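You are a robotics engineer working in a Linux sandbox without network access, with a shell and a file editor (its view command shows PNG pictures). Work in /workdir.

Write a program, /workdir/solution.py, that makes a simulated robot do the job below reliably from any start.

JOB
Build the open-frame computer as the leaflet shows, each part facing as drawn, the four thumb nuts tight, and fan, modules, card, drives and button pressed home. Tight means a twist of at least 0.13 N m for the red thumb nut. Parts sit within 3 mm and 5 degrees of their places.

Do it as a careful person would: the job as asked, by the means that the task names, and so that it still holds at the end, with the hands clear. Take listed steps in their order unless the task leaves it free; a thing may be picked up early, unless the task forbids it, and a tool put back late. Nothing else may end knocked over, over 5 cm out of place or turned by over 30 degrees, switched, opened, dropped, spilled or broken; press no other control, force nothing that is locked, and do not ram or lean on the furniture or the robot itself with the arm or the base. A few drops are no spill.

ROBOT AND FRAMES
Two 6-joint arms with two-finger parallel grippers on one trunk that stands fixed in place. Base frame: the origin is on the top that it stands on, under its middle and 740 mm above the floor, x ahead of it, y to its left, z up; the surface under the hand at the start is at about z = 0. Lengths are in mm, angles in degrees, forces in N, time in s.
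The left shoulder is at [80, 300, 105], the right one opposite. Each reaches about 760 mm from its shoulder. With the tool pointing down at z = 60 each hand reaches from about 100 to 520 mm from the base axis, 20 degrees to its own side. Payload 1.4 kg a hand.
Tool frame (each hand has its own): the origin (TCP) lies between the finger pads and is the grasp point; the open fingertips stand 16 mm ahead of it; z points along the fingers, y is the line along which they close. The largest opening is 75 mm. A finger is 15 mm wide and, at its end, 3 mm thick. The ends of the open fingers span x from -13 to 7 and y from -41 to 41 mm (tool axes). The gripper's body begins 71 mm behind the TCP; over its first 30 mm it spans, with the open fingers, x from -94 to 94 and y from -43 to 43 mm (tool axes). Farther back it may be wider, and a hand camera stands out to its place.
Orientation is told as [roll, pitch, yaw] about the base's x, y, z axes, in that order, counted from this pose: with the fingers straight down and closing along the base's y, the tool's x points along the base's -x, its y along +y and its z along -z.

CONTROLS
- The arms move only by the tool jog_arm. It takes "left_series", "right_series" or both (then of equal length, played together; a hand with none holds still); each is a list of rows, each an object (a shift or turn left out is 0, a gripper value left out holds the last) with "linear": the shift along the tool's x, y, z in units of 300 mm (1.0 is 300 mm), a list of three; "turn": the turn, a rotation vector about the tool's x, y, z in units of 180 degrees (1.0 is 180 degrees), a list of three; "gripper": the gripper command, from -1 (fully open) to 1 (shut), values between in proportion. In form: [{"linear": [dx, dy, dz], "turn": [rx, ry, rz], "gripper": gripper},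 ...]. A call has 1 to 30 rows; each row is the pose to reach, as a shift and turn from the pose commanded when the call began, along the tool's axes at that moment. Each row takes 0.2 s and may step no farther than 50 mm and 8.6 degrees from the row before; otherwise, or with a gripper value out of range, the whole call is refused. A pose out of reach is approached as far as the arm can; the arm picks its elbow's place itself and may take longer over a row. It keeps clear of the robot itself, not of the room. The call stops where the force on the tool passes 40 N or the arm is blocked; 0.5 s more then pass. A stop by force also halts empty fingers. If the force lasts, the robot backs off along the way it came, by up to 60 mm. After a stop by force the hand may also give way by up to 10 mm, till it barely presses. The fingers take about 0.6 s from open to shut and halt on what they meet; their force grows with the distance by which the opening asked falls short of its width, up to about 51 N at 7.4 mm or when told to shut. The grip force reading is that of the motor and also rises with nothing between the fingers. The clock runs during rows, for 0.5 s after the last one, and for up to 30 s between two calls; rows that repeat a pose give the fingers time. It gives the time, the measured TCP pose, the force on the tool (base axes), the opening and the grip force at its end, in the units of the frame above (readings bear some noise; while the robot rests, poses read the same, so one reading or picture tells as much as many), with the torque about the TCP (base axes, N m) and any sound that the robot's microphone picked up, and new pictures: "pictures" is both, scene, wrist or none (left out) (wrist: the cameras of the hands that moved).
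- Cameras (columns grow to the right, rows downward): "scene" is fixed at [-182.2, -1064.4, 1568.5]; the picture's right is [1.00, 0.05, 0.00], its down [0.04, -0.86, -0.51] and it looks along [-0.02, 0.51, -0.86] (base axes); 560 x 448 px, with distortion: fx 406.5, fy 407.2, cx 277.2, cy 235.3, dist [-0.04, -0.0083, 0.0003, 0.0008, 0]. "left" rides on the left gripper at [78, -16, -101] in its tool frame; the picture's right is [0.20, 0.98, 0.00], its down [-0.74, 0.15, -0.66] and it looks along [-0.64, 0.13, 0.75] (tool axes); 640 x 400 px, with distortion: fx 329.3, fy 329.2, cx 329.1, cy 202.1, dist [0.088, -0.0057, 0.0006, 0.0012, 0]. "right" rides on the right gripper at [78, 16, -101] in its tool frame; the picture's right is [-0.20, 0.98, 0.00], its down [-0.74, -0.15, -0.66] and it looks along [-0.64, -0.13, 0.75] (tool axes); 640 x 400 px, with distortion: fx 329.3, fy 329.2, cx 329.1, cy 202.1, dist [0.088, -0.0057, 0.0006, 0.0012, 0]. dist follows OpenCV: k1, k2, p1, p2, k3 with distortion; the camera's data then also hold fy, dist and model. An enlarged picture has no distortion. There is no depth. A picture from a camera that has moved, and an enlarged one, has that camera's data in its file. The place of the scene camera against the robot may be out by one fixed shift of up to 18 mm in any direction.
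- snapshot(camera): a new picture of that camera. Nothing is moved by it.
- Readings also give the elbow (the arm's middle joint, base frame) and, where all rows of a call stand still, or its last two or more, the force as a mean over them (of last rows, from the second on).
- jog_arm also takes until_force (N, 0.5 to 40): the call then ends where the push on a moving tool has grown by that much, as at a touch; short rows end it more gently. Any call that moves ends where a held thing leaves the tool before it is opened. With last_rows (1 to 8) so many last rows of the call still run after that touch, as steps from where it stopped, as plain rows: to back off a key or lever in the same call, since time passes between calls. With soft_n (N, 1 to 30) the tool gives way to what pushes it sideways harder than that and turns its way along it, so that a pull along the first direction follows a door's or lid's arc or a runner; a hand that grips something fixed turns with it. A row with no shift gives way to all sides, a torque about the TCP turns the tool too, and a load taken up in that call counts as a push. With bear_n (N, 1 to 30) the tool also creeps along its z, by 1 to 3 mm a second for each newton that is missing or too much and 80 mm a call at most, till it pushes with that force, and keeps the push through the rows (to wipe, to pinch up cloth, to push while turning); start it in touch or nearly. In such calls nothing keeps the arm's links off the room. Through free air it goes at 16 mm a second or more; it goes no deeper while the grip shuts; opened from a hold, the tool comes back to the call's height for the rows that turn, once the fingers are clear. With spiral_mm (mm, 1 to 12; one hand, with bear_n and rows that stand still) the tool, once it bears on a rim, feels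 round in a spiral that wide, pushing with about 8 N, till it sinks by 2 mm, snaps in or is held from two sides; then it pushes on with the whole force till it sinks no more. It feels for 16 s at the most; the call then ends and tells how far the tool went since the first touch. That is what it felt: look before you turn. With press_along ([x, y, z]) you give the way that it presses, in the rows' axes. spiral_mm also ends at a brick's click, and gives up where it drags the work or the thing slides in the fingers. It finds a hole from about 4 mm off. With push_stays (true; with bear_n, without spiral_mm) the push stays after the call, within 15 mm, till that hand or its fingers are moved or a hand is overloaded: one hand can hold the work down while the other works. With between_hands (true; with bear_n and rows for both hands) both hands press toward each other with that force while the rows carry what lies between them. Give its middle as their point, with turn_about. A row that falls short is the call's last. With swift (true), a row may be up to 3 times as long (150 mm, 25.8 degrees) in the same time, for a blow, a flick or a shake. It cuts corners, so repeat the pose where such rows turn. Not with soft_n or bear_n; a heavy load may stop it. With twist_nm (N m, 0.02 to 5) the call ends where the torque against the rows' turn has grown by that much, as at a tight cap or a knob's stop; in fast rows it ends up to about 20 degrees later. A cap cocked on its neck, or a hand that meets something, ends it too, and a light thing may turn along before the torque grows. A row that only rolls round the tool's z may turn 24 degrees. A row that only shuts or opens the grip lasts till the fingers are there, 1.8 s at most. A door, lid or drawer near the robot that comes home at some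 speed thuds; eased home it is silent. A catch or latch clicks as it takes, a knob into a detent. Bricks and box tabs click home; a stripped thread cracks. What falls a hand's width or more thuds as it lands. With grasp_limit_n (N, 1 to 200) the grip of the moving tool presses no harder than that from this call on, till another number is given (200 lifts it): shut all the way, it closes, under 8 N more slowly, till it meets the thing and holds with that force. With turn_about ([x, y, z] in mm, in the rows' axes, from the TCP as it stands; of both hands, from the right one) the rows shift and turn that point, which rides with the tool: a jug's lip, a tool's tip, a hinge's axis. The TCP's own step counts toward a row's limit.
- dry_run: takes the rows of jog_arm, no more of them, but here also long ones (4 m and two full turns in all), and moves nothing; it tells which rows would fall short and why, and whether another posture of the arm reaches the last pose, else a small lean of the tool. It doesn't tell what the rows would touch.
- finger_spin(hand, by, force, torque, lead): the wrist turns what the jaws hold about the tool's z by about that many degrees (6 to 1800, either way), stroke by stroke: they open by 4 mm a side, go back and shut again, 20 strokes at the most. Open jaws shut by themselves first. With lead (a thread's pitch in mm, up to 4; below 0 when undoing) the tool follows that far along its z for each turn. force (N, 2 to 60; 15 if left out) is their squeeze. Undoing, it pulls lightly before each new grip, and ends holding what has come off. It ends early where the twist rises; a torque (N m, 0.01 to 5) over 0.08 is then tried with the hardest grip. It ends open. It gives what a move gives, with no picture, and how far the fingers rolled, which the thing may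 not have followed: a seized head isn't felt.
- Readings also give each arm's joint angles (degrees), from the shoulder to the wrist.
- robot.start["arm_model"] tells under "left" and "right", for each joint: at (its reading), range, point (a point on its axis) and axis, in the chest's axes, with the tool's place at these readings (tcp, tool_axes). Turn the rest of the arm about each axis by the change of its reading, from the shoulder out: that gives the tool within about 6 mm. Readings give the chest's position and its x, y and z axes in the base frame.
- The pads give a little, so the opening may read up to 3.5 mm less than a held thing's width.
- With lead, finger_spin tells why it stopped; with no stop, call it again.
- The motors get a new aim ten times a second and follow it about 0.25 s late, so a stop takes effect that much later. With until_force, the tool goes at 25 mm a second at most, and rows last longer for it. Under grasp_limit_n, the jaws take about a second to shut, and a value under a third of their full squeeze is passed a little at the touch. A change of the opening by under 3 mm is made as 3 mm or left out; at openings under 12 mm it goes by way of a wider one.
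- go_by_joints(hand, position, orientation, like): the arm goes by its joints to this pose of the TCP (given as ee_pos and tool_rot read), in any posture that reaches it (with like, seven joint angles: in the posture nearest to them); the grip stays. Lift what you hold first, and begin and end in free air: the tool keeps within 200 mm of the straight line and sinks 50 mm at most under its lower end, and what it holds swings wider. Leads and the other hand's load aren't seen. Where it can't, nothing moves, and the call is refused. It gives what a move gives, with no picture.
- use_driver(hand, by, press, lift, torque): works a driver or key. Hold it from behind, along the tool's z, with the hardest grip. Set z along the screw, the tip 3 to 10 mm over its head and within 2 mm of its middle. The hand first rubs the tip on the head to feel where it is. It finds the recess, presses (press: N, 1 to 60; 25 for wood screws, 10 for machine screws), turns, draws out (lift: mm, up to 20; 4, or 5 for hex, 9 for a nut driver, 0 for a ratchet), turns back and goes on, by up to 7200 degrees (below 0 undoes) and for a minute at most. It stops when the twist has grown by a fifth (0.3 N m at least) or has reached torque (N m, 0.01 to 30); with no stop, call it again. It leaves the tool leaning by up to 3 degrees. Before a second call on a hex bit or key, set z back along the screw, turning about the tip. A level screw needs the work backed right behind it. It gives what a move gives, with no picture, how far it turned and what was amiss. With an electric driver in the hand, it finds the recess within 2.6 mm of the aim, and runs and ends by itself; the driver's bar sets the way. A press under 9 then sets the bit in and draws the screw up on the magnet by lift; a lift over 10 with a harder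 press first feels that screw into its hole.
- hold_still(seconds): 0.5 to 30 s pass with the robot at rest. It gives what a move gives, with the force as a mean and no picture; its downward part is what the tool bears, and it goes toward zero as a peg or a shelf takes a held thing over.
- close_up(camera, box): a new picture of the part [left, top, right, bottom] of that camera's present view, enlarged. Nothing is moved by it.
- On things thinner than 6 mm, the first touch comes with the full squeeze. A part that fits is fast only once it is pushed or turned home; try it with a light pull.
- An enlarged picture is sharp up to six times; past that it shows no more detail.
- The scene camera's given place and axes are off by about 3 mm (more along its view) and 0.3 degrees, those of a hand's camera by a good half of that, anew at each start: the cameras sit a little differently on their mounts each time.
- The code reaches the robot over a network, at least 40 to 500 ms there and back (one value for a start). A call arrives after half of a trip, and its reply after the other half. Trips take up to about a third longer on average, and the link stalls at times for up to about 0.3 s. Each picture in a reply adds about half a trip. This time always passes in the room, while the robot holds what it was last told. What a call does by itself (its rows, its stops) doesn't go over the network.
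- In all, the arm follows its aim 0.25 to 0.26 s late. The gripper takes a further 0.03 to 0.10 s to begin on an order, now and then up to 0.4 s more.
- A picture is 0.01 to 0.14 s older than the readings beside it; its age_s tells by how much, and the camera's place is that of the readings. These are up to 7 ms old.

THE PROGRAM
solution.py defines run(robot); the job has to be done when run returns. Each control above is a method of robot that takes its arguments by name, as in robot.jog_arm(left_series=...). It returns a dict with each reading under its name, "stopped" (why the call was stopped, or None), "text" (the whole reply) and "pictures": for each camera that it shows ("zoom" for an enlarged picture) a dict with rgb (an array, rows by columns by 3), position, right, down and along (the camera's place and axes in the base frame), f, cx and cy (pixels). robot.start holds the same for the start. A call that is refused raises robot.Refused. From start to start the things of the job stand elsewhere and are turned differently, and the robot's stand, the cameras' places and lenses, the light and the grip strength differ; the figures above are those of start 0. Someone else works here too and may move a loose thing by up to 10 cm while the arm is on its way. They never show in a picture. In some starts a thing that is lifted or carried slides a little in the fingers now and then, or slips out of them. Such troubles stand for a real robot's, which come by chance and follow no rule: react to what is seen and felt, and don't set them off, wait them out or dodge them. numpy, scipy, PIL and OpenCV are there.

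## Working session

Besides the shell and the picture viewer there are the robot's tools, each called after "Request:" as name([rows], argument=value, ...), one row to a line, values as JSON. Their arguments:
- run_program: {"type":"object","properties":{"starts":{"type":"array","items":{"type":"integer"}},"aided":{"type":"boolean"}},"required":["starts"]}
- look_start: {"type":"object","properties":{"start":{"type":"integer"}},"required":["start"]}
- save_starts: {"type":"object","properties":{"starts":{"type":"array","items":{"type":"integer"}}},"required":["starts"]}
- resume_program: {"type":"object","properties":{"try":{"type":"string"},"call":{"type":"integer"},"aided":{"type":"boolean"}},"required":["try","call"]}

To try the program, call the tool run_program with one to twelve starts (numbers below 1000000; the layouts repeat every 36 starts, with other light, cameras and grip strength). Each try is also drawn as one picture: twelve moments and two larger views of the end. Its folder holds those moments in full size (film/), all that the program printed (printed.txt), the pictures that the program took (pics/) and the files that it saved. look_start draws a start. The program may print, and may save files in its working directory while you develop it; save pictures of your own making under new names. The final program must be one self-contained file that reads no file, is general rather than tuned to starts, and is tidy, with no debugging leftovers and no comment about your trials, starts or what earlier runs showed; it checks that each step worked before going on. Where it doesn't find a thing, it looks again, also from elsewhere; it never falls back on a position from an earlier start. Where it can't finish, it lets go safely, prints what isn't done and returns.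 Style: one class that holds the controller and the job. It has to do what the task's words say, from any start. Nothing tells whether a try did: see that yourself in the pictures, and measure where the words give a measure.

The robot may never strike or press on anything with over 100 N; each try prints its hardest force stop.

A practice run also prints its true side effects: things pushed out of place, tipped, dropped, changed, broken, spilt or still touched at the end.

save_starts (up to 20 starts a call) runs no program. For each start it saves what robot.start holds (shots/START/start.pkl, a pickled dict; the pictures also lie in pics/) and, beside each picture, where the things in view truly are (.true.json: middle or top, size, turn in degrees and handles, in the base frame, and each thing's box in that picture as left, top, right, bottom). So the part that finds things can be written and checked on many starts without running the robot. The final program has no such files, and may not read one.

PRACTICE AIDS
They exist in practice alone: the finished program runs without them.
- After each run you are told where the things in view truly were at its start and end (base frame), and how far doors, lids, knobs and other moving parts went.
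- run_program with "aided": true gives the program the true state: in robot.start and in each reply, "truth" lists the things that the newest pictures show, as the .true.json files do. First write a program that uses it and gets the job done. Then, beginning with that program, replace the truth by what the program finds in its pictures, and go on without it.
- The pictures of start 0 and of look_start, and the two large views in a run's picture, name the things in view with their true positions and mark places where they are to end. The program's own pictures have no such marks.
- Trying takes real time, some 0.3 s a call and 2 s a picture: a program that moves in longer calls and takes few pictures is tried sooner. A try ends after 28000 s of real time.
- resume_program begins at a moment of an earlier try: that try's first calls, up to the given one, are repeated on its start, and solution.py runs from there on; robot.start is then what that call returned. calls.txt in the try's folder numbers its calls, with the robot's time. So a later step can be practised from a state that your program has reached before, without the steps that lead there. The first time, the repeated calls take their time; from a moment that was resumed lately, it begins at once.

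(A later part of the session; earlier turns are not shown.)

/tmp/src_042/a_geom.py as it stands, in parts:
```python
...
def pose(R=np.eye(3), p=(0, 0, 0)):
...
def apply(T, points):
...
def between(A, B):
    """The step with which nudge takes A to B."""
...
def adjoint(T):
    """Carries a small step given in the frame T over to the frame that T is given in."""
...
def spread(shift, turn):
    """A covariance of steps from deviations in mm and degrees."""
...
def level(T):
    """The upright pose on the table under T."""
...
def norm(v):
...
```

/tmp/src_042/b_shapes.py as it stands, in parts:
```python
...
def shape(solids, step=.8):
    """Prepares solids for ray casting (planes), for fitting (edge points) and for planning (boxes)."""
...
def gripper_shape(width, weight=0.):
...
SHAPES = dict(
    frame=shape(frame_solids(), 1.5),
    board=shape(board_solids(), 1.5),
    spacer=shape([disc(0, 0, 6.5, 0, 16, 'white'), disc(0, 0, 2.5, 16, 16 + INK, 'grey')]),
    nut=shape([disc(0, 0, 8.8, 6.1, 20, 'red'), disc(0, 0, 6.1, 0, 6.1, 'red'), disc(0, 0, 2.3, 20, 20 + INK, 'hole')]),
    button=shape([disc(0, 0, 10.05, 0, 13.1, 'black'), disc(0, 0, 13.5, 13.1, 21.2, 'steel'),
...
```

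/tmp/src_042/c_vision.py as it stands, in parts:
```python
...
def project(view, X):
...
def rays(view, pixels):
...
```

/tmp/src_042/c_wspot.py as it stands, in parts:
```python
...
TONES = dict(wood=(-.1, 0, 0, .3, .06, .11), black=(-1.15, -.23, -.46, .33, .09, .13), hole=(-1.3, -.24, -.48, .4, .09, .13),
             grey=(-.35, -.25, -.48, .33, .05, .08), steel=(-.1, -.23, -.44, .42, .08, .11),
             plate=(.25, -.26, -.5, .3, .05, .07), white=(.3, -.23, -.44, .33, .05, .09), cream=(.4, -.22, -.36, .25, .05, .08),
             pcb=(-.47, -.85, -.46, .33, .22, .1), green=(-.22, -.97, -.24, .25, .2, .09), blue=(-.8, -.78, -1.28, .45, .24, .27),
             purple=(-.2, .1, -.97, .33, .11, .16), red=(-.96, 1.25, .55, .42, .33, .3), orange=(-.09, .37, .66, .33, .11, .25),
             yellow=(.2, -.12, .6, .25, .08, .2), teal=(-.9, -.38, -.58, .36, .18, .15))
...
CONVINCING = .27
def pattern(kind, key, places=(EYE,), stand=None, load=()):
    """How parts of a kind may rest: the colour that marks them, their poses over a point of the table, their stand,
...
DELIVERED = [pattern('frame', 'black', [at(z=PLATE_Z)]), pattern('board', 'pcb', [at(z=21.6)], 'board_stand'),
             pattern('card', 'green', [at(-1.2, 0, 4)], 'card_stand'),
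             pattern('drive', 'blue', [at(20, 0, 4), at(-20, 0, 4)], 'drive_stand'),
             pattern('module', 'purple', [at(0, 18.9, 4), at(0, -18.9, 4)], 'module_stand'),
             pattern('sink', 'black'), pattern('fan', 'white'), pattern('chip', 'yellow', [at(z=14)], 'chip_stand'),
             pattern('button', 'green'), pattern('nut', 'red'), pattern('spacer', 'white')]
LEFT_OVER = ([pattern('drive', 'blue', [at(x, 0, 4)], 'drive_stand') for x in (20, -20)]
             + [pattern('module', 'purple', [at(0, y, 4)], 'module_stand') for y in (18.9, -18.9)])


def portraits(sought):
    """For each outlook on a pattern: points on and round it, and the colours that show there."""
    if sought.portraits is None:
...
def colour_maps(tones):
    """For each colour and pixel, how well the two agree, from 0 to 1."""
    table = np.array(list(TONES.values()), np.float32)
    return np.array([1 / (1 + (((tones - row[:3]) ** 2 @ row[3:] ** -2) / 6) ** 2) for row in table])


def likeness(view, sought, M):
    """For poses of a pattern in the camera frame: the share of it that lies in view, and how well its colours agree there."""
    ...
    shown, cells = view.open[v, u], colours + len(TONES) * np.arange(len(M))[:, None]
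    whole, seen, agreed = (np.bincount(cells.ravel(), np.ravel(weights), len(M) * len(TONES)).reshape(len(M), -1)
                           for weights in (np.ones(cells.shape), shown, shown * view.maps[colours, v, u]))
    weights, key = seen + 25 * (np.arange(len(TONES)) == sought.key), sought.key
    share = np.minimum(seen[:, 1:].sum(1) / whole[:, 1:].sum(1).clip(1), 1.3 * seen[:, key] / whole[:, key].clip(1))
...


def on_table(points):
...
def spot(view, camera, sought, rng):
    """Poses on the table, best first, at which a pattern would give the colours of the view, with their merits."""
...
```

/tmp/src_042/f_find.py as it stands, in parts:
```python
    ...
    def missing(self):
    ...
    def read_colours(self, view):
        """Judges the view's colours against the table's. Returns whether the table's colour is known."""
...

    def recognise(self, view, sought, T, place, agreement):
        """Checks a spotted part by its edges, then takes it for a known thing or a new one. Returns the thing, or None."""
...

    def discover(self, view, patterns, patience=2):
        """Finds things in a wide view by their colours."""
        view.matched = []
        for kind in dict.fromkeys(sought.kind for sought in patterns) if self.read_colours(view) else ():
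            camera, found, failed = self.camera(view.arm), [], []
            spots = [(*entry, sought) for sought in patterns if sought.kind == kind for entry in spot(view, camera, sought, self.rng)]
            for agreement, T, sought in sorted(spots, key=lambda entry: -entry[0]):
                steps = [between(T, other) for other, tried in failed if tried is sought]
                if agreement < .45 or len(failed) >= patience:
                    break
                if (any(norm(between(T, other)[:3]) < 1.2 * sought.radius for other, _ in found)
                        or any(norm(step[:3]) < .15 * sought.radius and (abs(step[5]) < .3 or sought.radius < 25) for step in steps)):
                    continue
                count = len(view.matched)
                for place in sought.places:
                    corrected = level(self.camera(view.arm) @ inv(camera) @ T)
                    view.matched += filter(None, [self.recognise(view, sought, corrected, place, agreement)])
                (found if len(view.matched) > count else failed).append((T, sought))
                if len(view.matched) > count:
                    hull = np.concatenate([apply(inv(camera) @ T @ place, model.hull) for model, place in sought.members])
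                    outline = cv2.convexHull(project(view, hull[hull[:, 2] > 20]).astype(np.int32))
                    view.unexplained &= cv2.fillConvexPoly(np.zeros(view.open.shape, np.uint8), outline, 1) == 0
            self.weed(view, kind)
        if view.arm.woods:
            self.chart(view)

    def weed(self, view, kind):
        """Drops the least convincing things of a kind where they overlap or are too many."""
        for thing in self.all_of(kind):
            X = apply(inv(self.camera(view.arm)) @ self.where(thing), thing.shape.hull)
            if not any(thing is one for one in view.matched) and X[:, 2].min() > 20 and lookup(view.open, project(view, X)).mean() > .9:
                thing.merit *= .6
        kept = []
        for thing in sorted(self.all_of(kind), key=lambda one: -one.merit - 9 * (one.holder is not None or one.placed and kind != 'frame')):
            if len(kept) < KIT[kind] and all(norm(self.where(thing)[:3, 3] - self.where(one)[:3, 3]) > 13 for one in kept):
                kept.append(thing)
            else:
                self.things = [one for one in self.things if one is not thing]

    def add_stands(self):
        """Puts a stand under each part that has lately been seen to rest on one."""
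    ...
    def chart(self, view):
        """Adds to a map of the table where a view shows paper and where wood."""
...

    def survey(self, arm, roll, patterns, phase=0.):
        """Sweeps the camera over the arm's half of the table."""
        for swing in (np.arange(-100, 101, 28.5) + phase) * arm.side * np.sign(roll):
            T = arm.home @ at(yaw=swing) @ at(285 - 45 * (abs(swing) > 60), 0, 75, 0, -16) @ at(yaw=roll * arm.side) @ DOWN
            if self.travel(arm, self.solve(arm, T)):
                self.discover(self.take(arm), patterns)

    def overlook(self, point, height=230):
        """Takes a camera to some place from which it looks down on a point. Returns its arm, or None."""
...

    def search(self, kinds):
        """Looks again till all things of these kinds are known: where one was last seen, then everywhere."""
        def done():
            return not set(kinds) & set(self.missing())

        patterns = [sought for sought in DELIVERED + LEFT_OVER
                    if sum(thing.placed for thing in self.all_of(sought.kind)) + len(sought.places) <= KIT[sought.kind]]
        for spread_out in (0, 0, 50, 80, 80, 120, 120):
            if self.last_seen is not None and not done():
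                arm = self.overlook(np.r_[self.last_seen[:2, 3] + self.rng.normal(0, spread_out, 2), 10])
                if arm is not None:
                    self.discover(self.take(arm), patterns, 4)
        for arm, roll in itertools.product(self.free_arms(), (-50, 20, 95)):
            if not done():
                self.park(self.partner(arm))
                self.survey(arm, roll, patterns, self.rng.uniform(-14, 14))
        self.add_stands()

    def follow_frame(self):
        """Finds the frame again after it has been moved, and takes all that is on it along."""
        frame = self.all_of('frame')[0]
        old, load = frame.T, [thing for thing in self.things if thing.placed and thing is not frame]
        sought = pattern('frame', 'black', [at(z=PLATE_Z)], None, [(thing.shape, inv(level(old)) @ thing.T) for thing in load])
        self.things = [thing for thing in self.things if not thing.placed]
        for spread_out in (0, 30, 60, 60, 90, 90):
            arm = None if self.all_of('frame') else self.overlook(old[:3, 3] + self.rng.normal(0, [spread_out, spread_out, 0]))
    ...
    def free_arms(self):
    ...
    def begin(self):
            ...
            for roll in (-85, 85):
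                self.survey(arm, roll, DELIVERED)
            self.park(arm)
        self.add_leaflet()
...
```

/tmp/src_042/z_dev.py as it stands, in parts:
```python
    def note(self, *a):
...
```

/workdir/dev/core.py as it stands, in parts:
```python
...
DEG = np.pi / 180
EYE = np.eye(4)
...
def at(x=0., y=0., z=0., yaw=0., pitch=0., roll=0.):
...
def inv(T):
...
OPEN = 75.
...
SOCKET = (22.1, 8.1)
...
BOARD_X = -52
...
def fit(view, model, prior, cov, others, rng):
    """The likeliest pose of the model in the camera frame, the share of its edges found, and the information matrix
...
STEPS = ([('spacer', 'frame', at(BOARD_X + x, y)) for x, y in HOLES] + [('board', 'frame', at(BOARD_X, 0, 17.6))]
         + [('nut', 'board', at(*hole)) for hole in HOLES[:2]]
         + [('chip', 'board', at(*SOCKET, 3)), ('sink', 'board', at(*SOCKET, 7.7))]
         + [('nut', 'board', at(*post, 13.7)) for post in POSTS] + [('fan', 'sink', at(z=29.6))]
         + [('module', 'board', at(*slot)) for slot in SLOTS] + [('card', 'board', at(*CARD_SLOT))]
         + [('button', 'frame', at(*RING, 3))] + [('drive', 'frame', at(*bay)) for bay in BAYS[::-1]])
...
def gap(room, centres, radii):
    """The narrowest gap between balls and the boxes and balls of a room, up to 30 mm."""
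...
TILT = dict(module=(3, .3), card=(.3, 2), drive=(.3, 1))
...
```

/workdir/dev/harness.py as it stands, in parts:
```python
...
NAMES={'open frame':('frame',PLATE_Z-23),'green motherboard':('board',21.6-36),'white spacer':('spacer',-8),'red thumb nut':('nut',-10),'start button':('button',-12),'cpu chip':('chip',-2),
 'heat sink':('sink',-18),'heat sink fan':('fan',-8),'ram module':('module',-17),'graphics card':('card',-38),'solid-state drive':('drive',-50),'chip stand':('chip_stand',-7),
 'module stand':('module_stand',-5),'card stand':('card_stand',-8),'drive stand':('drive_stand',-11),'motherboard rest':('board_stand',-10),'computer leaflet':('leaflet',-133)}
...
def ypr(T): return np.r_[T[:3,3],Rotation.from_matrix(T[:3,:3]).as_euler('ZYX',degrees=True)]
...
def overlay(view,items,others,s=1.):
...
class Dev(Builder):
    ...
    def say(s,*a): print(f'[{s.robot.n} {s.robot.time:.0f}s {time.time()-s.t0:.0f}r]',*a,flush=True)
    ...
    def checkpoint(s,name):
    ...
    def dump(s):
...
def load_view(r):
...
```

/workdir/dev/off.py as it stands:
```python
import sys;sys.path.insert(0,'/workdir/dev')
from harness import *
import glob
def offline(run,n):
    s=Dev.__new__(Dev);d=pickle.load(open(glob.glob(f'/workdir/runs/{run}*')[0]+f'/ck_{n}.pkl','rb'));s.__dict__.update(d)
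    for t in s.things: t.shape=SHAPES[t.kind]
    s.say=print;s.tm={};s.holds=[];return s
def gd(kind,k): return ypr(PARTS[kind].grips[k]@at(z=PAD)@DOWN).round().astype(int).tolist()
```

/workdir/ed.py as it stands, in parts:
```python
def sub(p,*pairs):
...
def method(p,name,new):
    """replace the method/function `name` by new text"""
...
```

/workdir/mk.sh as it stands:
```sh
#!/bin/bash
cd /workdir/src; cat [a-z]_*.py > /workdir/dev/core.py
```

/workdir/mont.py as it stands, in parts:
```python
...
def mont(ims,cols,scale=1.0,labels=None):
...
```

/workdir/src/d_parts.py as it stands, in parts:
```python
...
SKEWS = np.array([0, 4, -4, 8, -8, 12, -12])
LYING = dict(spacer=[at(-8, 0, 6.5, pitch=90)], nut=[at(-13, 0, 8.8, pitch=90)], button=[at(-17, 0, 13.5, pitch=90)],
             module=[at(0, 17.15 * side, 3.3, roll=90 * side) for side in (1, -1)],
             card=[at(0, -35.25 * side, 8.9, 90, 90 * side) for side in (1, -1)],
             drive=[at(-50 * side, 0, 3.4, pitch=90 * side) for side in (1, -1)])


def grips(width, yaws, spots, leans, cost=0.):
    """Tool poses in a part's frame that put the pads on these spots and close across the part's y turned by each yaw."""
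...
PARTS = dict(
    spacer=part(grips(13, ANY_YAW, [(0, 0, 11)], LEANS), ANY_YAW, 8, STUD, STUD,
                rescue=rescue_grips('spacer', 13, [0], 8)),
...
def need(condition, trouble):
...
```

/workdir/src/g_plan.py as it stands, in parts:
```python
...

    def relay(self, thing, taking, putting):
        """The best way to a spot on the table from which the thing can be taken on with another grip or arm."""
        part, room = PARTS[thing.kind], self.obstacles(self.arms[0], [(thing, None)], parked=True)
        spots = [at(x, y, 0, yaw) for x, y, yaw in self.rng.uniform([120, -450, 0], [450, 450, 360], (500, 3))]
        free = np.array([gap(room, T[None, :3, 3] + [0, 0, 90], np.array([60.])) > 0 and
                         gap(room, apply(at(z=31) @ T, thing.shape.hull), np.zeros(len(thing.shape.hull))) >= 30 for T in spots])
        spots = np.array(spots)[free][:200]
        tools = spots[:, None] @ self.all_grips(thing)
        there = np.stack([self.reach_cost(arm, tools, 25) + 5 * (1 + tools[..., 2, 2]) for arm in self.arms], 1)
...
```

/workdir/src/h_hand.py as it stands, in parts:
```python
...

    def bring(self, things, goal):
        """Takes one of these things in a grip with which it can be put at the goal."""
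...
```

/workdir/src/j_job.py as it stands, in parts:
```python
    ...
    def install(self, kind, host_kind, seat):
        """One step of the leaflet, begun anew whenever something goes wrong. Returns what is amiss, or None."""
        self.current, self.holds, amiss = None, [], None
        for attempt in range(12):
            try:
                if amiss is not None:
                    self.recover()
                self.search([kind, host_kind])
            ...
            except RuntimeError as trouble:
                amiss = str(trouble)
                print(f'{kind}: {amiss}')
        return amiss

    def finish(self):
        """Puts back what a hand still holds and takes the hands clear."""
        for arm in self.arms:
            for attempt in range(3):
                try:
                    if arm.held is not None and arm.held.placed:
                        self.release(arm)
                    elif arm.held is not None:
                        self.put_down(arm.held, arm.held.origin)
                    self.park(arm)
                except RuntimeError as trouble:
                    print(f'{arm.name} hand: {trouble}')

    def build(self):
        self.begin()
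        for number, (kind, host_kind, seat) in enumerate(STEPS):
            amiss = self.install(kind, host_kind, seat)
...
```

```bash
cd /workdir && python - <<'E'
from ed import *
# LYING must come before the patterns
sub('src/d_parts.py',
("""LYING = dict(spacer=[at(-8, 0, 6.5, pitch=90)], nut=[at(-13, 0, 8.8, pitch=90)], button=[at(-17, 0, 13.5, pitch=90)],
             module=[at(0, 17.15 * side, 3.3, roll=90 * side) for side in (1, -1)],
             card=[at(0, -35.25 * side, 8.9, 90, 90 * side) for side in (1, -1)],
             drive=[at(-50 * side, 0, 3.4, pitch=90 * side) for side in (1, -1)])
""",""))
s=open('src/b_shapes.py').read().rstrip('\n')+"""
LYING = dict(spacer=[at(-8, 0, 6.5, pitch=90)], nut=[at(-13, 0, 8.8, pitch=90)], button=[at(-17, 0, 13.5, pitch=90)],
             module=[at(0, 17.15 * side, 3.3, roll=90 * side) for side in (1, -1)],
             card=[at(0, -35.25 * side, 8.9, 90, 90 * side) for side in (1, -1)],
             drive=[at(-50 * side, 0, 3.4, pitch=90 * side) for side in (1, -1)])

"""
open('src/b_shapes.py','w').write(s)
sub('src/c_wspot.py',
("""for y in (18.9, -18.9)])
""","""for y in (18.9, -18.9)])
FALLEN = ([pattern('board', 'pcb', [at(z=1.6)]), pattern('chip', 'yellow')]
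          + [pattern(kind, key, [lie]) for kind, key in zip(LYING, ('white', 'red', 'black', 'purple', 'black', 'blue'))
             for lie in LYING[kind]])
"""),
('''    """For each colour and pixel, how well the two agree, from 0 to 1."""
    table = np.array(list(TONES.values()), np.float32)
    return np.array([1 / (1 + (((tones - row[:3]) ** 2 @ row[3:] ** -2) / 6) ** 2) for row in table])
''','''    """For each colour and pixel, how well the two agree, from 0 to 1. The last map is for all that things may lie on."""
    table = np.array(list(TONES.values()), np.float32)
    maps = [1 / (1 + (((tones - row[:3]) ** 2 @ row[3:] ** -2) / 6) ** 2) for row in table]
    return np.array(maps + [np.max([maps[list(TONES).index(ground)] for ground in ('wood', 'plate', 'pcb', 'grey')], 0)])
'''),
("def likeness(view, sought, M):","def likeness(view, sought, M, raised):"),
("""    whole, seen, agreed = (np.bincount(cells.ravel(), np.ravel(weights), len(M) * len(TONES)).reshape(len(M), -1)
                           for weights in (np.ones(cells.shape), shown, shown * view.maps[colours, v, u]))
""","""    agreeing = shown * view.maps[colours - raised * (colours == 0), v, u]
    whole, seen, agreed = (np.bincount(cells.ravel(), np.ravel(weights), len(M) * len(TONES)).reshape(len(M), -1)
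                           for weights in (np.ones(cells.shape), shown, agreeing))
"""))
method('src/c_wspot.py','spot','''def spot(view, camera, sought, rng, raised=False):
    """Sightings, best first: poses at which a pattern would give the colours of the view. It rests on the table or,
    if raised, at any height and slant on other things."""
    radius, back, marks = sought.radius, inv(camera), portraits(sought).reshape(-1, 4)
    marks = marks[marks[:, 3] == sought.key, :3]
    _, blobs, stats, _ = cv2.connectedComponentsWithStats((view.unexplained & (view.maps[sought.key] > .5)).astype(np.uint8))
    v, u = np.nonzero((blobs > 0) & (stats[blobs, 4] > 5))
    if not len(u):
        return []
    chance = stats[blobs[v, u], 4] ** (-.3 if radius > 100 else -.7)
    k = rng.choice(len(u), min(4000 if radius > 25 else 1200, 400 + 4 * len(u)), p=chance / chance.sum())
    sight, marks = rays(view, np.c_[u[k], v[k]]) @ camera[:3, :3].T, marks[rng.integers(len(marks), size=len(k))]
    yaws, heights = rng.uniform(0, 2 * np.pi, len(k)), raised * rng.uniform(5, 45, len(k))
    hits = camera[:3, 3] + sight * (marks[:, 2:] + heights[:, None] - camera[2, 3]) / sight[:, 2:]
    centres = hits[:, :2] @ [1, 1j] - marks[:, :2] @ [1, 1j] * np.exp(1j * yaws)

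    def poses(guesses):
        T = np.tile(EYE, (len(guesses), 1, 1))
        T[:, :3, :3], T[:, :3, 3] = Rotation.from_euler('xyz', guesses[:, 3:]).as_matrix(), guesses[:, :3]
        return T

    def merit(guesses):
        share, agreement = likeness(view, sought, back @ poses(guesses), raised)
        likely = on_table(guesses[:, :2]) & (guesses[:, 2] > -3) & (guesses[:, 2] < 75) & (norm(guesses[:, 3:5]) < .7)
        return agreement * np.minimum(share / (.45 if radius > 100 else .7), 1) * likely

    guesses, best = np.c_[centres.real, centres.imag, heights, 0 * yaws, 0 * yaws, yaws], []
    merits = merit(guesses)
    while len(best) < 12 and merits.max() > .2:
        best.append(guesses[merits.argmax()])
        alike = (radius < 25) | (np.cos(guesses[:, 5] - best[-1][5]) > .8)
        merits[alike & (norm(guesses[:, :2] - best[-1][:2]) < .4 * radius + 4)] = 0
    if not best:
        return []
    best, slant = np.array(best), raised * (radius > 25)
    for scale in np.geomspace(.14, .012, 20 if raised else 9):
        steps = rng.normal(0, scale, (len(best), 30, 6)) * (np.arange(30) > 0)[:, None]
        trials = best[:, None] + steps * [radius, radius, 0, slant, slant, 1.3]
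        trials[..., :3] += .7 * raised * steps[..., 2:3] * (trials[..., :3] - camera[:3, 3])
        merits = merit(trials.reshape(-1, 6)).reshape(-1, 30)
        best = trials[np.arange(len(best)), merits.argmax(1)]
    return sorted((Record(sought=sought, T=T, agreement=agreement, raised=raised)
                   for agreement, T in zip(merits.max(1), poses(best))), key=lambda sighting: -sighting.agreement)
''')
method('src/f_find.py','recognise','''    def examine(self, view, sighting, place, turn=EYE):
        """Fits the edges of a part that has been spotted. The fit's merit is 0 unless it is convincing."""
        sought, T, back = sighting.sought, sighting.T, inv(self.camera(view.arm))
        model, W = SHAPES[sought.kind], T @ place @ turn
        flat = pose(T[:3, :3], W[:3, 3])
        H, eye, A = self.sensitivity(view.arm, flat), inv(back @ flat)[:3, 3], adjoint(inv(W) @ flat)
        doubt, tilt = np.sqrt(np.diag(H @ self.cov @ H.T)), np.array(TILT.get(sought.kind, (.15, .15))) + 4 * sighting.raised
        shifts = np.eye(3) * (.05 * model.radius + 1.5) ** 2 + np.outer(eye, eye) * (doubt[2] / norm(eye) + .04 * sighting.raised) ** 2
        cov = A @ block_diag(shifts, np.diag((np.r_[tilt + .4, 5] * DEG + doubt[3:]) ** 2)) @ A.T
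        others = self.scene(view)[:2] + [(one, back @ T @ there) for one, there in sought.members if there is not place]
        found = fit(view, model, back @ W, cov, others, self.rng)
        self.note('spotted', view, (sought.kind, sighting.agreement, found, W))
        if found is None or found.count < 15 or not found.good or found.score < .42 or found.score * sighting.agreement < CONVINCING:
            return Record(merit=0.)
        found.merit, found.cov = found.score * sighting.agreement, cov
        found.freedom = A @ spread([40, 40, .4 + 20 * sighting.raised], [*tilt * (1 + sighting.raised), 15]) @ A.T
        return found

    def recognise(self, view, sighting, place):
        """Takes a spotted part whose edges fit for a known thing or a new one. Returns the thing, or None."""
        arm, kind, W, stand = view.arm, sighting.sought.kind, sighting.T @ place, sighting.sought.stand
        turns = PARTS[kind].turns if kind in PARTS else [EYE]
        known = min((thing for thing in self.all_of(kind) if thing.holder is None and not any(thing is one for one in view.matched)),
                    key=lambda thing: norm(thing.T[:3, 3] - W[:3, 3]), default=None)
        near = known is not None and norm(known.T[:3, 3] - W[:3, 3]) < 60 and W[2, 2] > .7
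        turn = min(turns, key=lambda turn: norm(between(known.T, W @ turn)[3:])) if near else EYE
        found = self.examine(view, sighting, place, turn)
        if not found.merit:
            return None
        if known is not None:
            prior, H = self.expect(arm, known)
            step, room = between(prior, found.M), H @ self.cov @ H.T + inv(found.info + inv(found.cov)) + spread(.7, .5)
            step[5] *= len(turns) < 5
            if step @ inv(room) @ step > 35:
                if norm(step[:3]) < 18 + .1 * known.shape.radius and norm(step[3:]) < 12 * DEG:
                    self.cov += self.upset(None if known.placed else known, arm)
                else:
                    known = None
        if known is None:
            known = self.add_thing(kind, W @ turn, found.freedom)
        self.learn(view, known, found)
        known.merit, known.stand = min(known.merit + found.merit, 1.2), stand and (stand, place)
        return known

    def explain(self, view, camera, members):
        """Keeps the search off the part of a view that these shapes fill."""
        hull = np.concatenate([apply(inv(camera) @ T, model.hull) for model, T in members])
        if hull[:, 2].max() > 20:
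            outline = cv2.convexHull(project(view, hull[hull[:, 2] > 20]).astype(np.int32))
            view.unexplained &= cv2.fillConvexPoly(np.zeros(view.open.shape, np.uint8), outline, 1) == 0
''')
method('src/f_find.py','discover','''    def discover(self, view, patterns, patience=2):
        """Finds things in a wide view by their colours."""
        view.matched = []
        for kind in dict.fromkeys(sought.kind for sought in patterns) if self.read_colours(view) else ():
            camera, found, failed = self.camera(view.arm), [], []
            sightings = [one for sought in patterns if sought.kind == kind for one in spot(view, camera, sought, self.rng)]
            for sighting in sorted(sightings, key=lambda one: -one.agreement):
                sought, T, count = sighting.sought, sighting.T, len(view.matched)
                steps = [between(T, other) for other, tried in failed if tried is sought]
                if sighting.agreement < .45 or len(failed) >= patience:
                    break
                if (any(norm(between(T, other)[:3]) < 1.2 * sought.radius for other, _ in found)
                        or any(norm(step[:3]) < .15 * sought.radius and (abs(step[5]) < .3 or sought.radius < 25) for step in steps)):
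                    continue
                for place in sought.places:
                    sighting.T = level(self.camera(view.arm) @ inv(camera) @ T)
                    view.matched += filter(None, [self.recognise(view, sighting, place)])
                (found if len(view.matched) > count else failed).append((T, sought))
                if len(view.matched) > count:
                    self.explain(view, camera, [(model, T @ place) for model, place in sought.members])
            self.weed(view, kind)
        if view.arm.woods:
            self.chart(view)

    def seek(self, view, kind, patterns):
        """Looks for a part that has gone astray, however and on whatever it has come to rest."""
        if not self.read_colours(view):
            return
        camera, view.matched = self.camera(view.arm), self.all_of(kind)
        for thing in view.matched:
            self.explain(view, camera, [(thing.shape, self.where(thing))])
        sightings = [one for sought in patterns + FALLEN if sought.kind == kind for raised in (False, True)[:1 + (not sought.stand)]
                     for one in spot(view, camera, sought, self.rng, raised)[:3] if one.agreement > .4]
        merits = [self.examine(view, one, one.sought.places[0]).merit * (1 - .15 * one.raised) for one in sightings]
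        if any(merits):
            best = sightings[np.argmax(merits)]
            found = list(filter(None, [self.recognise(view, best, place) for place in best.sought.places]))
            if found and not self.confirm(found[0]):
                self.things = [thing for thing in self.things if not any(thing is one for one in found)]

    def confirm(self, thing):
        """Looks at a thing from elsewhere. Returns whether it is made out."""
        for _ in range(2):
            arm = self.overlook(apply(thing.T, thing.shape.middle), 150 + thing.shape.radius)
            if arm is not None:
                self.look(arm, self.by_size())
                if self.inspect(arm, thing, 30):
                    return True
        return False
''')
sub('src/f_find.py',
("""    def survey(self, arm, roll, patterns, phase=0.):
        \"\"\"Sweeps the camera over the arm's half of the table.\"\"\"
""","""    def survey(self, arm, roll, phase=0.):
        \"\"\"Sweeps the camera over the arm's half of the table and yields its views.\"\"\"
"""),
("""                self.discover(self.take(arm), patterns)

    def overlook""","""                yield self.take(arm)

    def overlook"""),
("""                self.survey(arm, roll, DELIVERED)
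""","""                for view in self.survey(arm, roll):
                    self.discover(view, DELIVERED)
"""))
method('src/f_find.py','search','''    def search(self, kinds):
        """Looks again till all things of these kinds are known: where one was last seen, then everywhere."""
        def wanted():
            return [kind for kind in self.missing() if kind in kinds]

        def views():
            for spread_out in (0, 0, 50, 80, 80, 120, 120) if self.last_seen is not None else ():
                arm = self.overlook(np.r_[self.last_seen[:2, 3] + self.rng.normal(0, spread_out, 2), 10])
                if arm is not None:
                    yield self.take(arm)
            for arm, roll in itertools.product(self.free_arms(), (-50, 20, 95)):
                self.park(self.partner(arm))
                yield from self.survey(arm, roll, self.rng.uniform(-14, 14))

        patterns = [sought for sought in DELIVERED + LEFT_OVER
                    if sum(thing.placed for thing in self.all_of(sought.kind)) + len(sought.places) <= KIT[sought.kind]]
        for view in views() if wanted() else ():
            if self.last_seen is None:
                self.discover(view, patterns)
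            else:
                self.seek(view, wanted()[0], patterns)
            if not wanted():
                break
        self.add_stands()
''')
E
./mk.sh; python final.py
```

```text
unused: []
undefined: []
2140 lines; 13 over 130; 84 over 120; max 145
```

```bash
cd /workdir && python - <<'E'
from ed import *
sub('src/f_find.py',("""        near = known is not None and norm(known.T[:3, 3] - W[:3, 3]) < 60 and W[2, 2] > .7
        turn = min(turns, key=lambda turn: norm(between(known.T, W @ turn)[3:])) if near else EYE
""","""        turn = EYE if known is None or W[2, 2] < .7 else min(turns, key=lambda turn: norm(between(known.T, W @ turn)[3:]))
"""))
E
./mk.sh; cat > dev/seektest.py <<'E'
import sys;sys.path.insert(0,'/workdir/dev')
from off import *
def setup(run,n):
    s=offline(run,n);D=pickle.load(open(glob.glob(f'/workdir/runs/{run}*')[0]+'/log.pkl','rb'));s.note=lambda *a:None
    for t in s.things: t.shape=SHAPES[t.kind]
    return s,D,glob.glob(f'/workdir/runs/{run}*')[0]
def view_of(s,D,dr,i):
    r=dict(D['views'][i],dir=dr);v=load_view(r);arm=s.arms[r['arm']=='right'];arm.read=r['read'];arm.cmd=r['cmd'];v.arm=arm
    v.grippers=[gripper_shape(r['width'] if a is arm else r['other'][0]) for a in s.arms];return v,r
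def attempt(s,v,kind,patterns=None,show=4):
    import copy
    keep=(list(s.things),s.cov.copy(),[a.errors.copy() for a in s.arms],[t.T.copy() for t in s.things]);t0=time.time()
    log=[];ex=s.examine
    def examine(view,one,place,turn=EYE):
        f=Dev.examine(s,view,one,place,turn);log.append((round(float(f.merit),2),round(float(one.agreement),2),'R' if one.raised else '-',ypr(one.T@place).round().astype(int).tolist()));return f
    s.examine=examine;s.confirm=lambda t:True
    s.seek(v,kind,patterns or DELIVERED+LEFT_OVER);new=[t for t in s.things if not any(t is o for o in keep[0])]
    out=[ypr(t.T).round(1) for t in new]
    s.things,s.cov=keep[0],keep[1]
    for a,e in zip(s.arms,keep[2]): a.errors=e
    for t,T in zip(s.things,keep[3]): t.T=T
    del s.examine
    return out,sorted(log[:len(log)-len(new)],key=lambda e:(-e[0],-e[1]))[:show],time.time()-t0
E
cat > /tmp/t1.py <<'E'
import sys;sys.path.insert(0,'/workdir/dev')
from seektest import *
s,D,dr=setup('042_start69',365)
for i,r in enumerate(D['views']):
    if 386<r['call']<420:
        v,r=view_of(s,D,dr,i);s.things=[t for t in s.things if t.kind!='board']
        print(i,r['call'],*attempt(s,v,'board'))
print([t for t in r['truth'] if 'mother' in t['name']])
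E
python /tmp/t1.py
```

```text
119 392 [array([294. , 216. ,  33.4, -88.8,  -0.3,  10.8])] [(0.43, 0.75, 'R', [295, 211, 7, -92, 8, -5]), (0.0, 0.73, 'R', [316, 179, 27, 174, -5, -18]), (0.0, 0.72, 'R', [284, 216, 48, -84, -14, -22]), (0.0, 0.6, '-', [294, 214, 2, -90, 0, 0])] 7.680241823196411
120 397 [array([291.4, 217.6,  33.5, -88.5,  -0. ,  10.2])] [(0.48, 0.84, 'R', [294, 219, 31, -88, 2, 16]), (0.46, 0.81, 'R', [293, 223, 35, -91, -4, 22]), (0.0, 0.69, 'R', [299, 100, 12, -106, 24, -9]), (0.0, 0.61, '-', [247, 257, 22, -151, 0, 0])] 4.0643932819366455
121 402 [array([294.1, 216.1,  32.3, -88.9,  -1.2,  10.5])] [(0.38, 0.79, 'R', [298, 220, 5, -93, -14, 10]), (0.0, 0.69, 'R', [575, 60, 54, -178, -8, -20]), (0.0, 0.66, 'R', [275, 187, 11, 173, -4, -7]), (0.0, 0.6, '-', [293, 51, 22, -78, 0, 0])] 3.872204065322876
122 407 [] [(0.0, 0.57, 'R', [343, 222, -1, -171, -28, -19]), (0.0, 0.55, 'R', [335, 191, 5, 139, 12, -5]), (0.0, 0.5, '-', [298, 228, 22, -87, 0, 0]), (0.0, 0.5, '-', [325, 190, 2, 78, 0, 0])] 3.527191400527954
123 411 [] [(0.43, 0.69, 'R', [268, 218, 12, -85, 14, 23]), (0.0, 0.69, 'R', [268, 218, 12, -85, 14, 23]), (0.0, 0.62, '-', [292, 243, 2, -96, 0, 0]), (0.0, 0.62, 'R', [355, 267, 72, -22, -13, -16])] 3.2048702239990234
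124 415 [array([291.8, 217.4,  34.8, -88.4,   0.1,  10.2])] [(0.47, 0.86, 'R', [285, 203, 46, -91, -4, 10]), (0.43, 0.79, 'R', [267, 197, 59, -88, -10, 5]), (0.0, 0.69, 'R', [215, 165, 18, -152, 10, -17]), (0.0, 0.61, '-', [222, 141, 22, -150, 0, 0])] 3.822397232055664
[{'name': 'green motherboard', 'centre': [324.0, 224.0, 56.0], 'size': [203.0, 170.0, 32.0], 'yaw': -91.0, 'tilt': 14, 'foot_top_z': [16.0, 95.0]}]
```

```bash
cd /workdir && python - <<'E'
from ed import *
sub('src/f_find.py',("""        merits = [self.examine(view, one, one.sought.places[0]).merit * (1 - .15 * one.raised) for one in sightings]
        if any(merits):
            best = sightings[np.argmax(merits)]
""","""        fits = [self.examine(view, one, one.sought.places[0]) for one in sightings]
        if any(fitted.merit for fitted in fits):
            best, fitted = max(zip(sightings, fits), key=lambda pair: pair[1].merit * (1 - .15 * pair[0].raised))
            best.T = camera @ fitted.M @ inv(best.sought.places[0]) if best.raised else best.T
"""))
E
./mk.sh; cat > /tmp/t2.py <<'E'
import sys;sys.path.insert(0,'/workdir/dev')
from seektest import *
sys.path.insert(0,'/workdir');from mont import mont
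s,D,dr=setup('042_start69',365);ims=[]
for i in (119,120,124,123):
    v,r=view_of(s,D,dr,i);s.things=[t for t in s.things if t.kind!='board']
    out,log,t=attempt(s,v,'board');print(i,out,t)
    T=at(*out[0][:3],*out[0][3:]) if out else EYE
    ims.append(np.ascontiguousarray(overlay(v,[(SHAPES['board'],inv(s.camera(v.arm))@T)],[])[::-1,::-1]))
cv2.imwrite('/tmp/m.png',mont(ims,2,1.,list('abcd')))
E
python /tmp/t2.py
```

```text
119 [array([294. , 215.9,  33.4, -88.8,  -0.4,  10.8])] 7.910580635070801
120 [] 3.9496185779571533
124 [array([292. , 217.8,  34.5, -88.4,   0.1,  10.3])] 4.39042329788208
123 [array([292.5, 216. ,  33.7, -88.7,   0.2,  10.2])] 4.470512390136719
```

View /tmp/m.png

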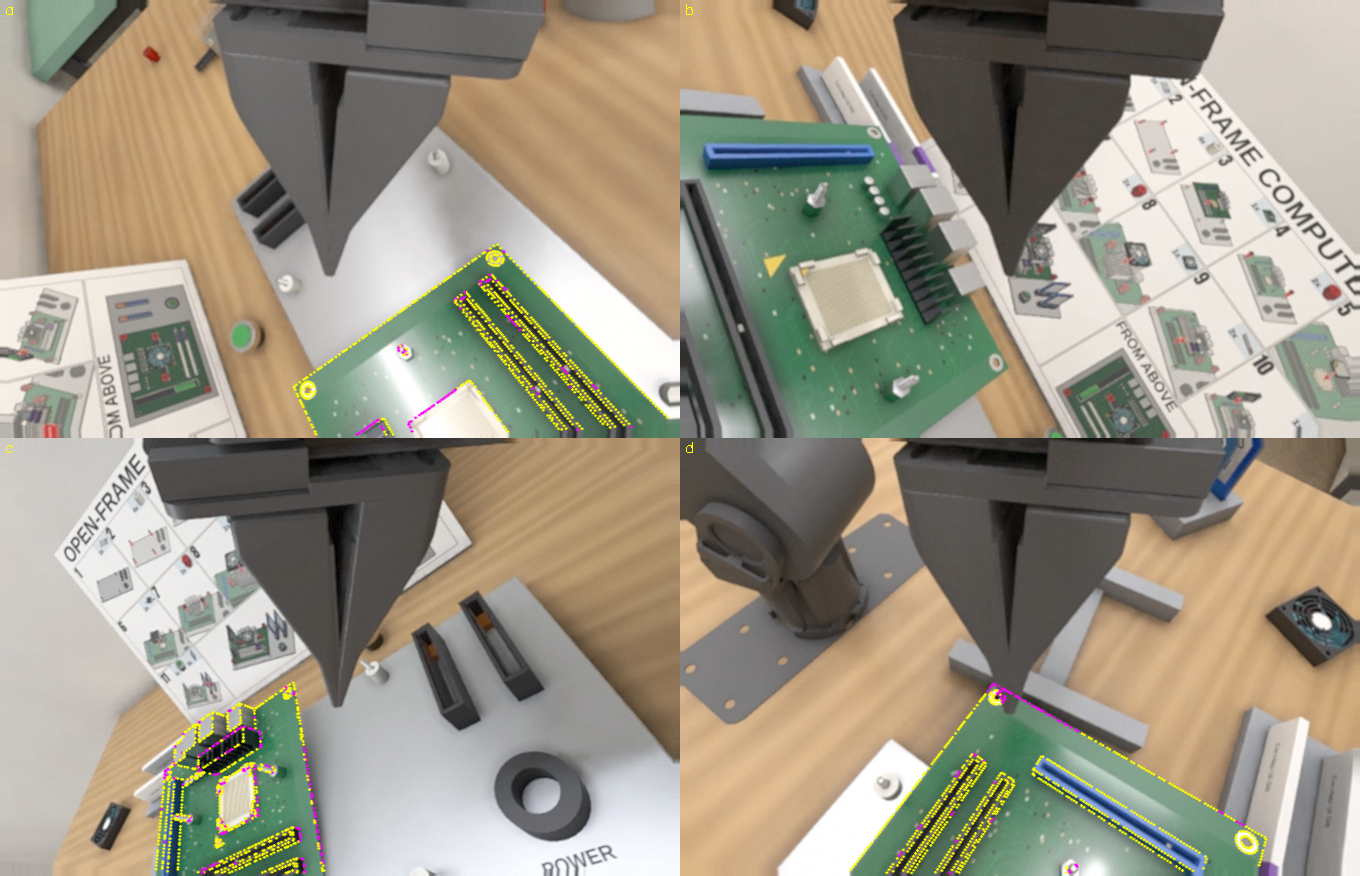

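```bash
cd /workdir && python - <<'E'
from ed import *
sub('src/g_plan.py',
("""    def relay(self, thing, taking, putting):
        \"\"\"The best way to a spot on the table from which the thing can be taken on with another grip or arm.\"\"\"
        part, room = PARTS[thing.kind], self.obstacles(self.arms[0], [(thing, None)], parked=True)
        spots = [at(x, y, 0, yaw) for x, y, yaw in self.rng.uniform([120, -450, 0], [450, 450, 360], (500, 3))]
        free = np.array([gap(room, T[None, :3, 3] + [0, 0, 90], np.array([60.])) > 0 and
                         gap(room, apply(at(z=31) @ T, thing.shape.hull), np.zeros(len(thing.shape.hull))) >= 30 for T in spots])
        spots = np.array(spots)[free][:200]
""","""    def free_spots(self, thing, lie=EYE):
        \"\"\"Random places on the table with room for a thing that lies like this.\"\"\"
        room, hull = self.obstacles(self.arms[0], [(thing, None)], parked=True), apply(at(z=31) @ lie, thing.shape.hull)
        spots = [at(x, y, 0, yaw) for x, y, yaw in self.rng.uniform([120, -450, 0], [450, 450, 360], (500, 3))]
        return np.array([T for T in spots if gap(room, T[None, :3, 3] + [0, 0, 90], np.array([60.])) > 0
                         and gap(room, apply(T, hull), np.zeros(len(hull))) >= 29.9][:200]).reshape(-1, 4, 4)

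    def relay(self, thing, taking, putting):
        \"\"\"The best way to a spot on the table from which the thing can be taken on with another grip or arm.\"\"\"
        part, spots = PARTS[thing.kind], self.free_spots(thing)
"""))
sub('src/h_hand.py',
("""    def bring(self, things, goal):""","""    def lay_down(self, arm):
        \"\"\"Lowers what a hand holds, as it is, onto a free place on the table and lets go.\"\"\"
        thing, lie = arm.held, pose(self.where(arm.held)[:3, :3])
        hull = apply(lie, thing.shape.hull)
        lie[:3, 3] = -hull[:, 0].mean(), -hull[:, 1].mean(), -hull[:, 2].min()
        room, tools = self.obstacles(arm), self.free_spots(thing, lie) @ lie @ inv(thing.T)
        costs = self.reach_cost(arm, tools, 40)
        (k,), cost = cheapest(costs, lambda k: self.crowding(arm, tools[k], arm.width + 8, room))
        need(cost < np.inf and self.travel(arm, self.solve(arm, at(z=40) @ tools[k])), 'there is no place to let go')
        self.slide(arm, tools[k], 5)
        self.release(arm)

    def bring(self, things, goal):"""))
method('src/j_job.py','finish','''    def finish(self):
        """Puts back what a hand still holds, or else lays it on the table, and takes the hands clear."""
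        for arm, attempt in itertools.product(self.arms, range(4)):
            try:
                if arm.held is not None and arm.held.placed:
                    self.release(arm)
                elif arm.held is not None and attempt == 0:
                    self.put_down(arm.held, arm.held.origin)
                elif arm.held is not None:
                    self.lay_down(arm)
                self.park(arm)
                if not arm.parked:
                    self.withdraw(arm, 25)
            except RuntimeError as trouble:
                print(f'{arm.name} hand: {trouble}')
''')
sub('src/j_job.py',
("        self.current, self.holds, amiss = None, [], None\n        for attempt in range(12):\n            try:\n                if amiss is not None:\n",
 "        self.current, self.holds, troubles = None, [], []\n        while len(troubles) < 12 and troubles.count('it cannot be found') < 3:\n            try:\n                if troubles:\n"),
("""                amiss = str(trouble)
                print(f'{kind}: {amiss}')
        return amiss
""","""                troubles.append(str(trouble))
                print(f'{kind}: {trouble}')
        return troubles[-1]
"""))
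E
./mk.sh; python final.py
cat > dev/droptest.py <<'E'
import sys;sys.path.insert(0,'/workdir/dev')
from harness import *
def goal_of(b,kind):
    F=b.all_of('frame')[0].T;B=F@at(BOARD_X,0,17.6);H=dict(frame=F,board=B,sink=B@at(*SOCKET,7.7))
    return next(H[h]@seat for k,h,seat in STEPS if k==kind)
def truth(b,kind): return [(t['centre'],t['yaw'],t.get('tilt')) for t in b.robot.truth or [] if t['name'] in NAMES and NAMES[t['name']][0]==kind]
def drop(b,kind,rng,where=None,tilt=25):
    goal=goal_of(b,kind);way,thing=b.best_way([t for t in b.all_of(kind) if not getattr(t,'tested',0)],goal);arm,k=way.holds[0];b.current=thing;b.holds=way.holds
    b.pick(arm,thing,k);R=pose(b.where(thing)[:3,:3])
    spots=b.free_spots(thing) if where is None else [b.all_of('frame')[0].T@at(*rng.uniform([-110,-50],[20,50])) for _ in range(100)]
    for S in spots:
        T=at(S[0,3],S[1,3],S[2,3]+rng.uniform(55,110),rng.uniform(-40,40),*rng.uniform(-tilt,tilt,2))@R@inv(thing.T);q=b.solve(arm,T)
        if b.slack(arm,q)>8 and S[0,3]>200 and b.clearance(arm,q,arm.width,b.obstacles(arm),b.load(arm))[0]>15 and b.travel(arm,q): break
    else: b.say('no drop place')
    b.say('DROP',kind,ypr(b.where(thing)).round())
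    try: b.set_fingers(arm,OPEN);b.set_fingers(arm,0)
    except RuntimeError as e: b.say(e)
    if arm.held is not None:
        try: b.lose(arm)
        except RuntimeError: pass
def rescue(b,kind):
    known=b.all_of(kind);goal=goal_of(b,kind);b.holds=[]
    for attempt in range(4):
        try:
            b.recover();b.search([kind]);new=[t for t in b.all_of(kind) if not any(t is o for o in known)]
            b.say('SEARCHED',kind,[ypr(b.where(t)).round(1) for t in new],'TRUE',truth(b,kind))
            if not new: b.say('RESULT',kind,'not found');return
            held=[t for t in new if t.holder is not None]
            thing=b.bring(held or [min(new,key=lambda t:norm(t.T[:2,3]-b.last_seen[:2,3]))],goal);thing.tested=1
            b.say('RESULT',kind,'OK',attempt,thing.holder.name,thing.holder.width);b.inspect(thing.holder,thing);b.say('TRUE',truth(b,kind),ypr(b.where(thing)).round())
            b.lay_down(thing.holder) if not PARTS[kind].stands else b.put_down(thing,b.free_spots(thing)[np.argmin(b.reach_cost(thing.holder,b.free_spots(thing)@inv(thing.T),25))]) if 0 else b.lay_down(thing.holder)
            return
        except RuntimeError as e: b.say('  trouble',kind,e)
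    b.say('RESULT',kind,'FAILED')
    for arm in b.arms:
        if arm.held is not None:
            try: b.lay_down(arm)
            except RuntimeError as e: b.say(e);arm.held.T=b.where(arm.held);arm.held.holder=None;arm.held=None;b.set_fingers(arm,OPEN)
def main(b,plan,seed):
    rng=np.random.default_rng(seed)
    try:
        if not b.things: b.begin();b.checkpoint('survey')
        for kind,where,tilt in plan:
            try: drop(b,kind,rng,where,tilt)
            except RuntimeError as e: b.say('could not drop',kind,e);b.recover();continue
            b.checkpoint('dropped '+kind);rescue(b,kind);b.checkpoint('rescued '+kind)
        b.finish()
    except Exception:
        import traceback;traceback.print_exc(file=sys.stdout)
    finally: b.dump()
E
cat > solution.py <<'E'
import sys; sys.path.insert(0,'/workdir/dev')
from droptest import *
def run(robot):
    b=Dev(robot);seed=int(abs(robot.start['left_ee_pos'][0]*10+robot.start['right_ee_pos'][1]*10))
    main(b,[('card',None,10),('drive',None,10),('module',None,10),('sink',1,10),('spacer',None,35),('nut',1,35),('button',None,30),('board',1,5)],seed)
E
cat > /tmp/t3.py <<'E'
import sys;sys.path.insert(0,'/workdir/dev')
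from droptest import *
from off import *
s=offline('042_start69',365);s.note=lambda *a:None
for kind in LYING:
    for lie in LYING[kind]:
        for trial in range(2):
            th=[t for t in s.all_of(kind)][0];old=th.T;S=s.free_spots(th,lie)[0];th.T=S@lie;t0=time.time();pl=th.placed;th.placed=False
            way,_=s.best_way([th],goal_of(s,kind))
            print(kind,ypr(S)[[0,1,3]].round(),round(float(way.cost),1),[(a.name,gd(kind,k),bool(PARTS[kind].rescue[k])) for a,k in getattr(way,'holds',[])],getattr(way,'spot',None) is not None,round(time.time()-t0,1));th.T=old;th.placed=pl
E
python /tmp/t3.py
```

```text
unused: []
undefined: []
2158 lines; 13 over 130; 84 over 120; max 145
spacer [ 354. -358.  137.] inf [('left', [0, 0, 14, 0, -60, 0], False)] False 14.3
spacer [ 300. -198. -151.] inf [('left', [0, 0, 14, 0, -60, 0], False)] False 12.0
nut [ 201. -274.   -1.] inf [('left', [0, 0, 18, 0, -60, 0], False)] False 8.4
nut [ 316. -155.  116.] inf [('left', [0, 0, 18, 0, -60, 0], False)] False 8.5
button [ 393. -125.   23.] inf [('left', [0, 0, 24, 0, -60, 0], False)] False 13.1
button [ 420. -100.   32.] inf [('left', [0, 0, 24, 0, -60, 0], False)] False 12.0
module [ 440. -254.  147.] 17.9 [('right', [-25, 4, 17, 170, 0, 90], True), ('left', [0, 0, 26, 0, 0, 0], False)] False 6.0
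module [ 420. -176. -113.] 17.9 [('right', [-25, 4, 17, 170, 0, 90], True), ('left', [0, 0, 26, 0, 0, 0], False)] False 1.6
module [ 411. -260.  140.] 17.9 [('right', [-25, -4, 17, -170, 0, -90], True), ('left', [0, 0, 26, 0, 0, 0], False)] False 0.2
module [ 392. -249.  -78.] 18.0 [('right', [-25, -4, 17, -170, 0, -90], True), ('left', [0, 0, 26, 0, 0, 0], False)] False 0.8
card [ 384. -213.   22.] 22.6 [('right', [0, -10, 35, -100, 0, 90], True), ('left', [0, 36, 58, 90, -10, 0], False)] False 5.2
card [ 424. -247. -117.] 24.1 [('right', [0, 10, 35, 100, 0, -90], True), ('left', [0, -54, 58, 90, -40, 0], False)] False 2.7
card [ 446. -225.  -30.] 22.6 [('right', [0, -10, 35, -80, 0, -90], True), ('left', [0, 36, 58, 90, -10, 0], False)] False 0.3
card [ 392. -305.  126.] 23.1 [('right', [0, 10, 35, 80, 0, 90], True), ('left', [0, -36, 58, 90, -30, 0], False)] False 1.6
drive [ 384. -211.   -4.] 17.4 [('right', [-4, 0, 62, 180, -80, 180], True), ('left', [0, 0, 88, 90, -20, 0], False)] False 4.0
drive [ 443. -343. -131.] 17.9 [('right', [-4, 0, 62, 0, 80, -180], True), ('left', [0, 0, 88, 90, -30, 0], False)] False 0.4
drive [ 381. -245.   73.] 17.3 [('right', [4, 0, 38, 180, 80, 180], True), ('left', [0, 0, 88, 90, -30, 0], False)] False 0.4
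drive [ 353. -174.    4.] 17.7 [('right', [4, 0, 50, 180, 80, 180], True), ('left', [0, 0, 88, 90, -30, 0], False)] False 0.3
```

```bash
cd /workdir && cat > /tmp/t4.py <<'E'
import sys;sys.path.insert(0,'/workdir/dev')
from droptest import *
from off import *
s=offline('042_start69',365);s.note=lambda *a:None
for kind in ('nut',):
    th=s.all_of(kind)[0];S=at(316,-155,0,116);th.T=S@LYING[kind][0];P=PARTS[kind]
    tk=s.outset(th);pt=s.station(th,goal_of(s,kind),True);pt2=s.station(th,at(330,-200,0),True)
    for k in np.flatnonzero(P.rescue):
        print(gd(kind,k),[(round(float(x[0][side,k]),1),round(float(x[1](side,k)[0]),1)) for x in (tk,pt,pt2) for side in (0,1)])
E
python /tmp/t4.py
```

```text
[-4, 0, 13, 180, -40, 180] [(inf, inf), (inf, inf), (inf, inf), (inf, inf), (inf, inf), (inf, inf)]
[-2, 0, 13, 180, -60, 180] [(inf, inf), (1.0, 0.3), (inf, inf), (inf, inf), (inf, inf), (inf, inf)]
[-1, 0, 13, 180, -80, 180] [(inf, inf), (0.1, 0.3), (inf, inf), (inf, inf), (inf, inf), (inf, inf)]
[-1, 0, 13, 0, -80, 0] [(inf, inf), (0.2, 0.4), (inf, inf), (14.1, inf), (14.1, inf), (15.9, inf)]
[-2, 0, 13, 0, -60, 0] [(inf, inf), (0.9, inf), (inf, inf), (12.5, 1.7), (12.5, inf), (12.5, inf)]
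[-4, 0, 13, 0, -40, 0] [(inf, inf), (2.9, inf), (11.3, 1.5), (11.2, 0.6), (11.2, 1.7), (11.2, 0.7)]
[-4, 0, 13, 180, 40, 0] [(1.8, inf), (inf, inf), (11.6, 0.7), (12.0, inf), (11.9, inf), (11.2, 3.6)]
[-2, 0, 13, 180, 60, 0] [(0.7, 0.3), (1.7, 3.7), (12.8, inf), (14.1, inf), (13.7, inf), (12.5, inf)]
[-1, 0, 13, 180, 80, 0] [(inf, inf), (0.2, 0.3), (14.3, inf), (inf, inf), (inf, inf), (14.8, inf)]
[-1, 0, 13, 0, 80, -180] [(inf, inf), (0.1, 0.4), (16.3, inf), (inf, inf), (inf, inf), (inf, inf)]
[-2, 0, 13, 0, 60, 180] [(inf, inf), (0.8, 0.4), (inf, inf), (inf, inf), (inf, inf), (inf, inf)]
[-4, 0, 13, 0, 40, 180] [(inf, inf), (2.1, inf), (inf, inf), (inf, inf), (inf, inf), (inf, inf)]
```

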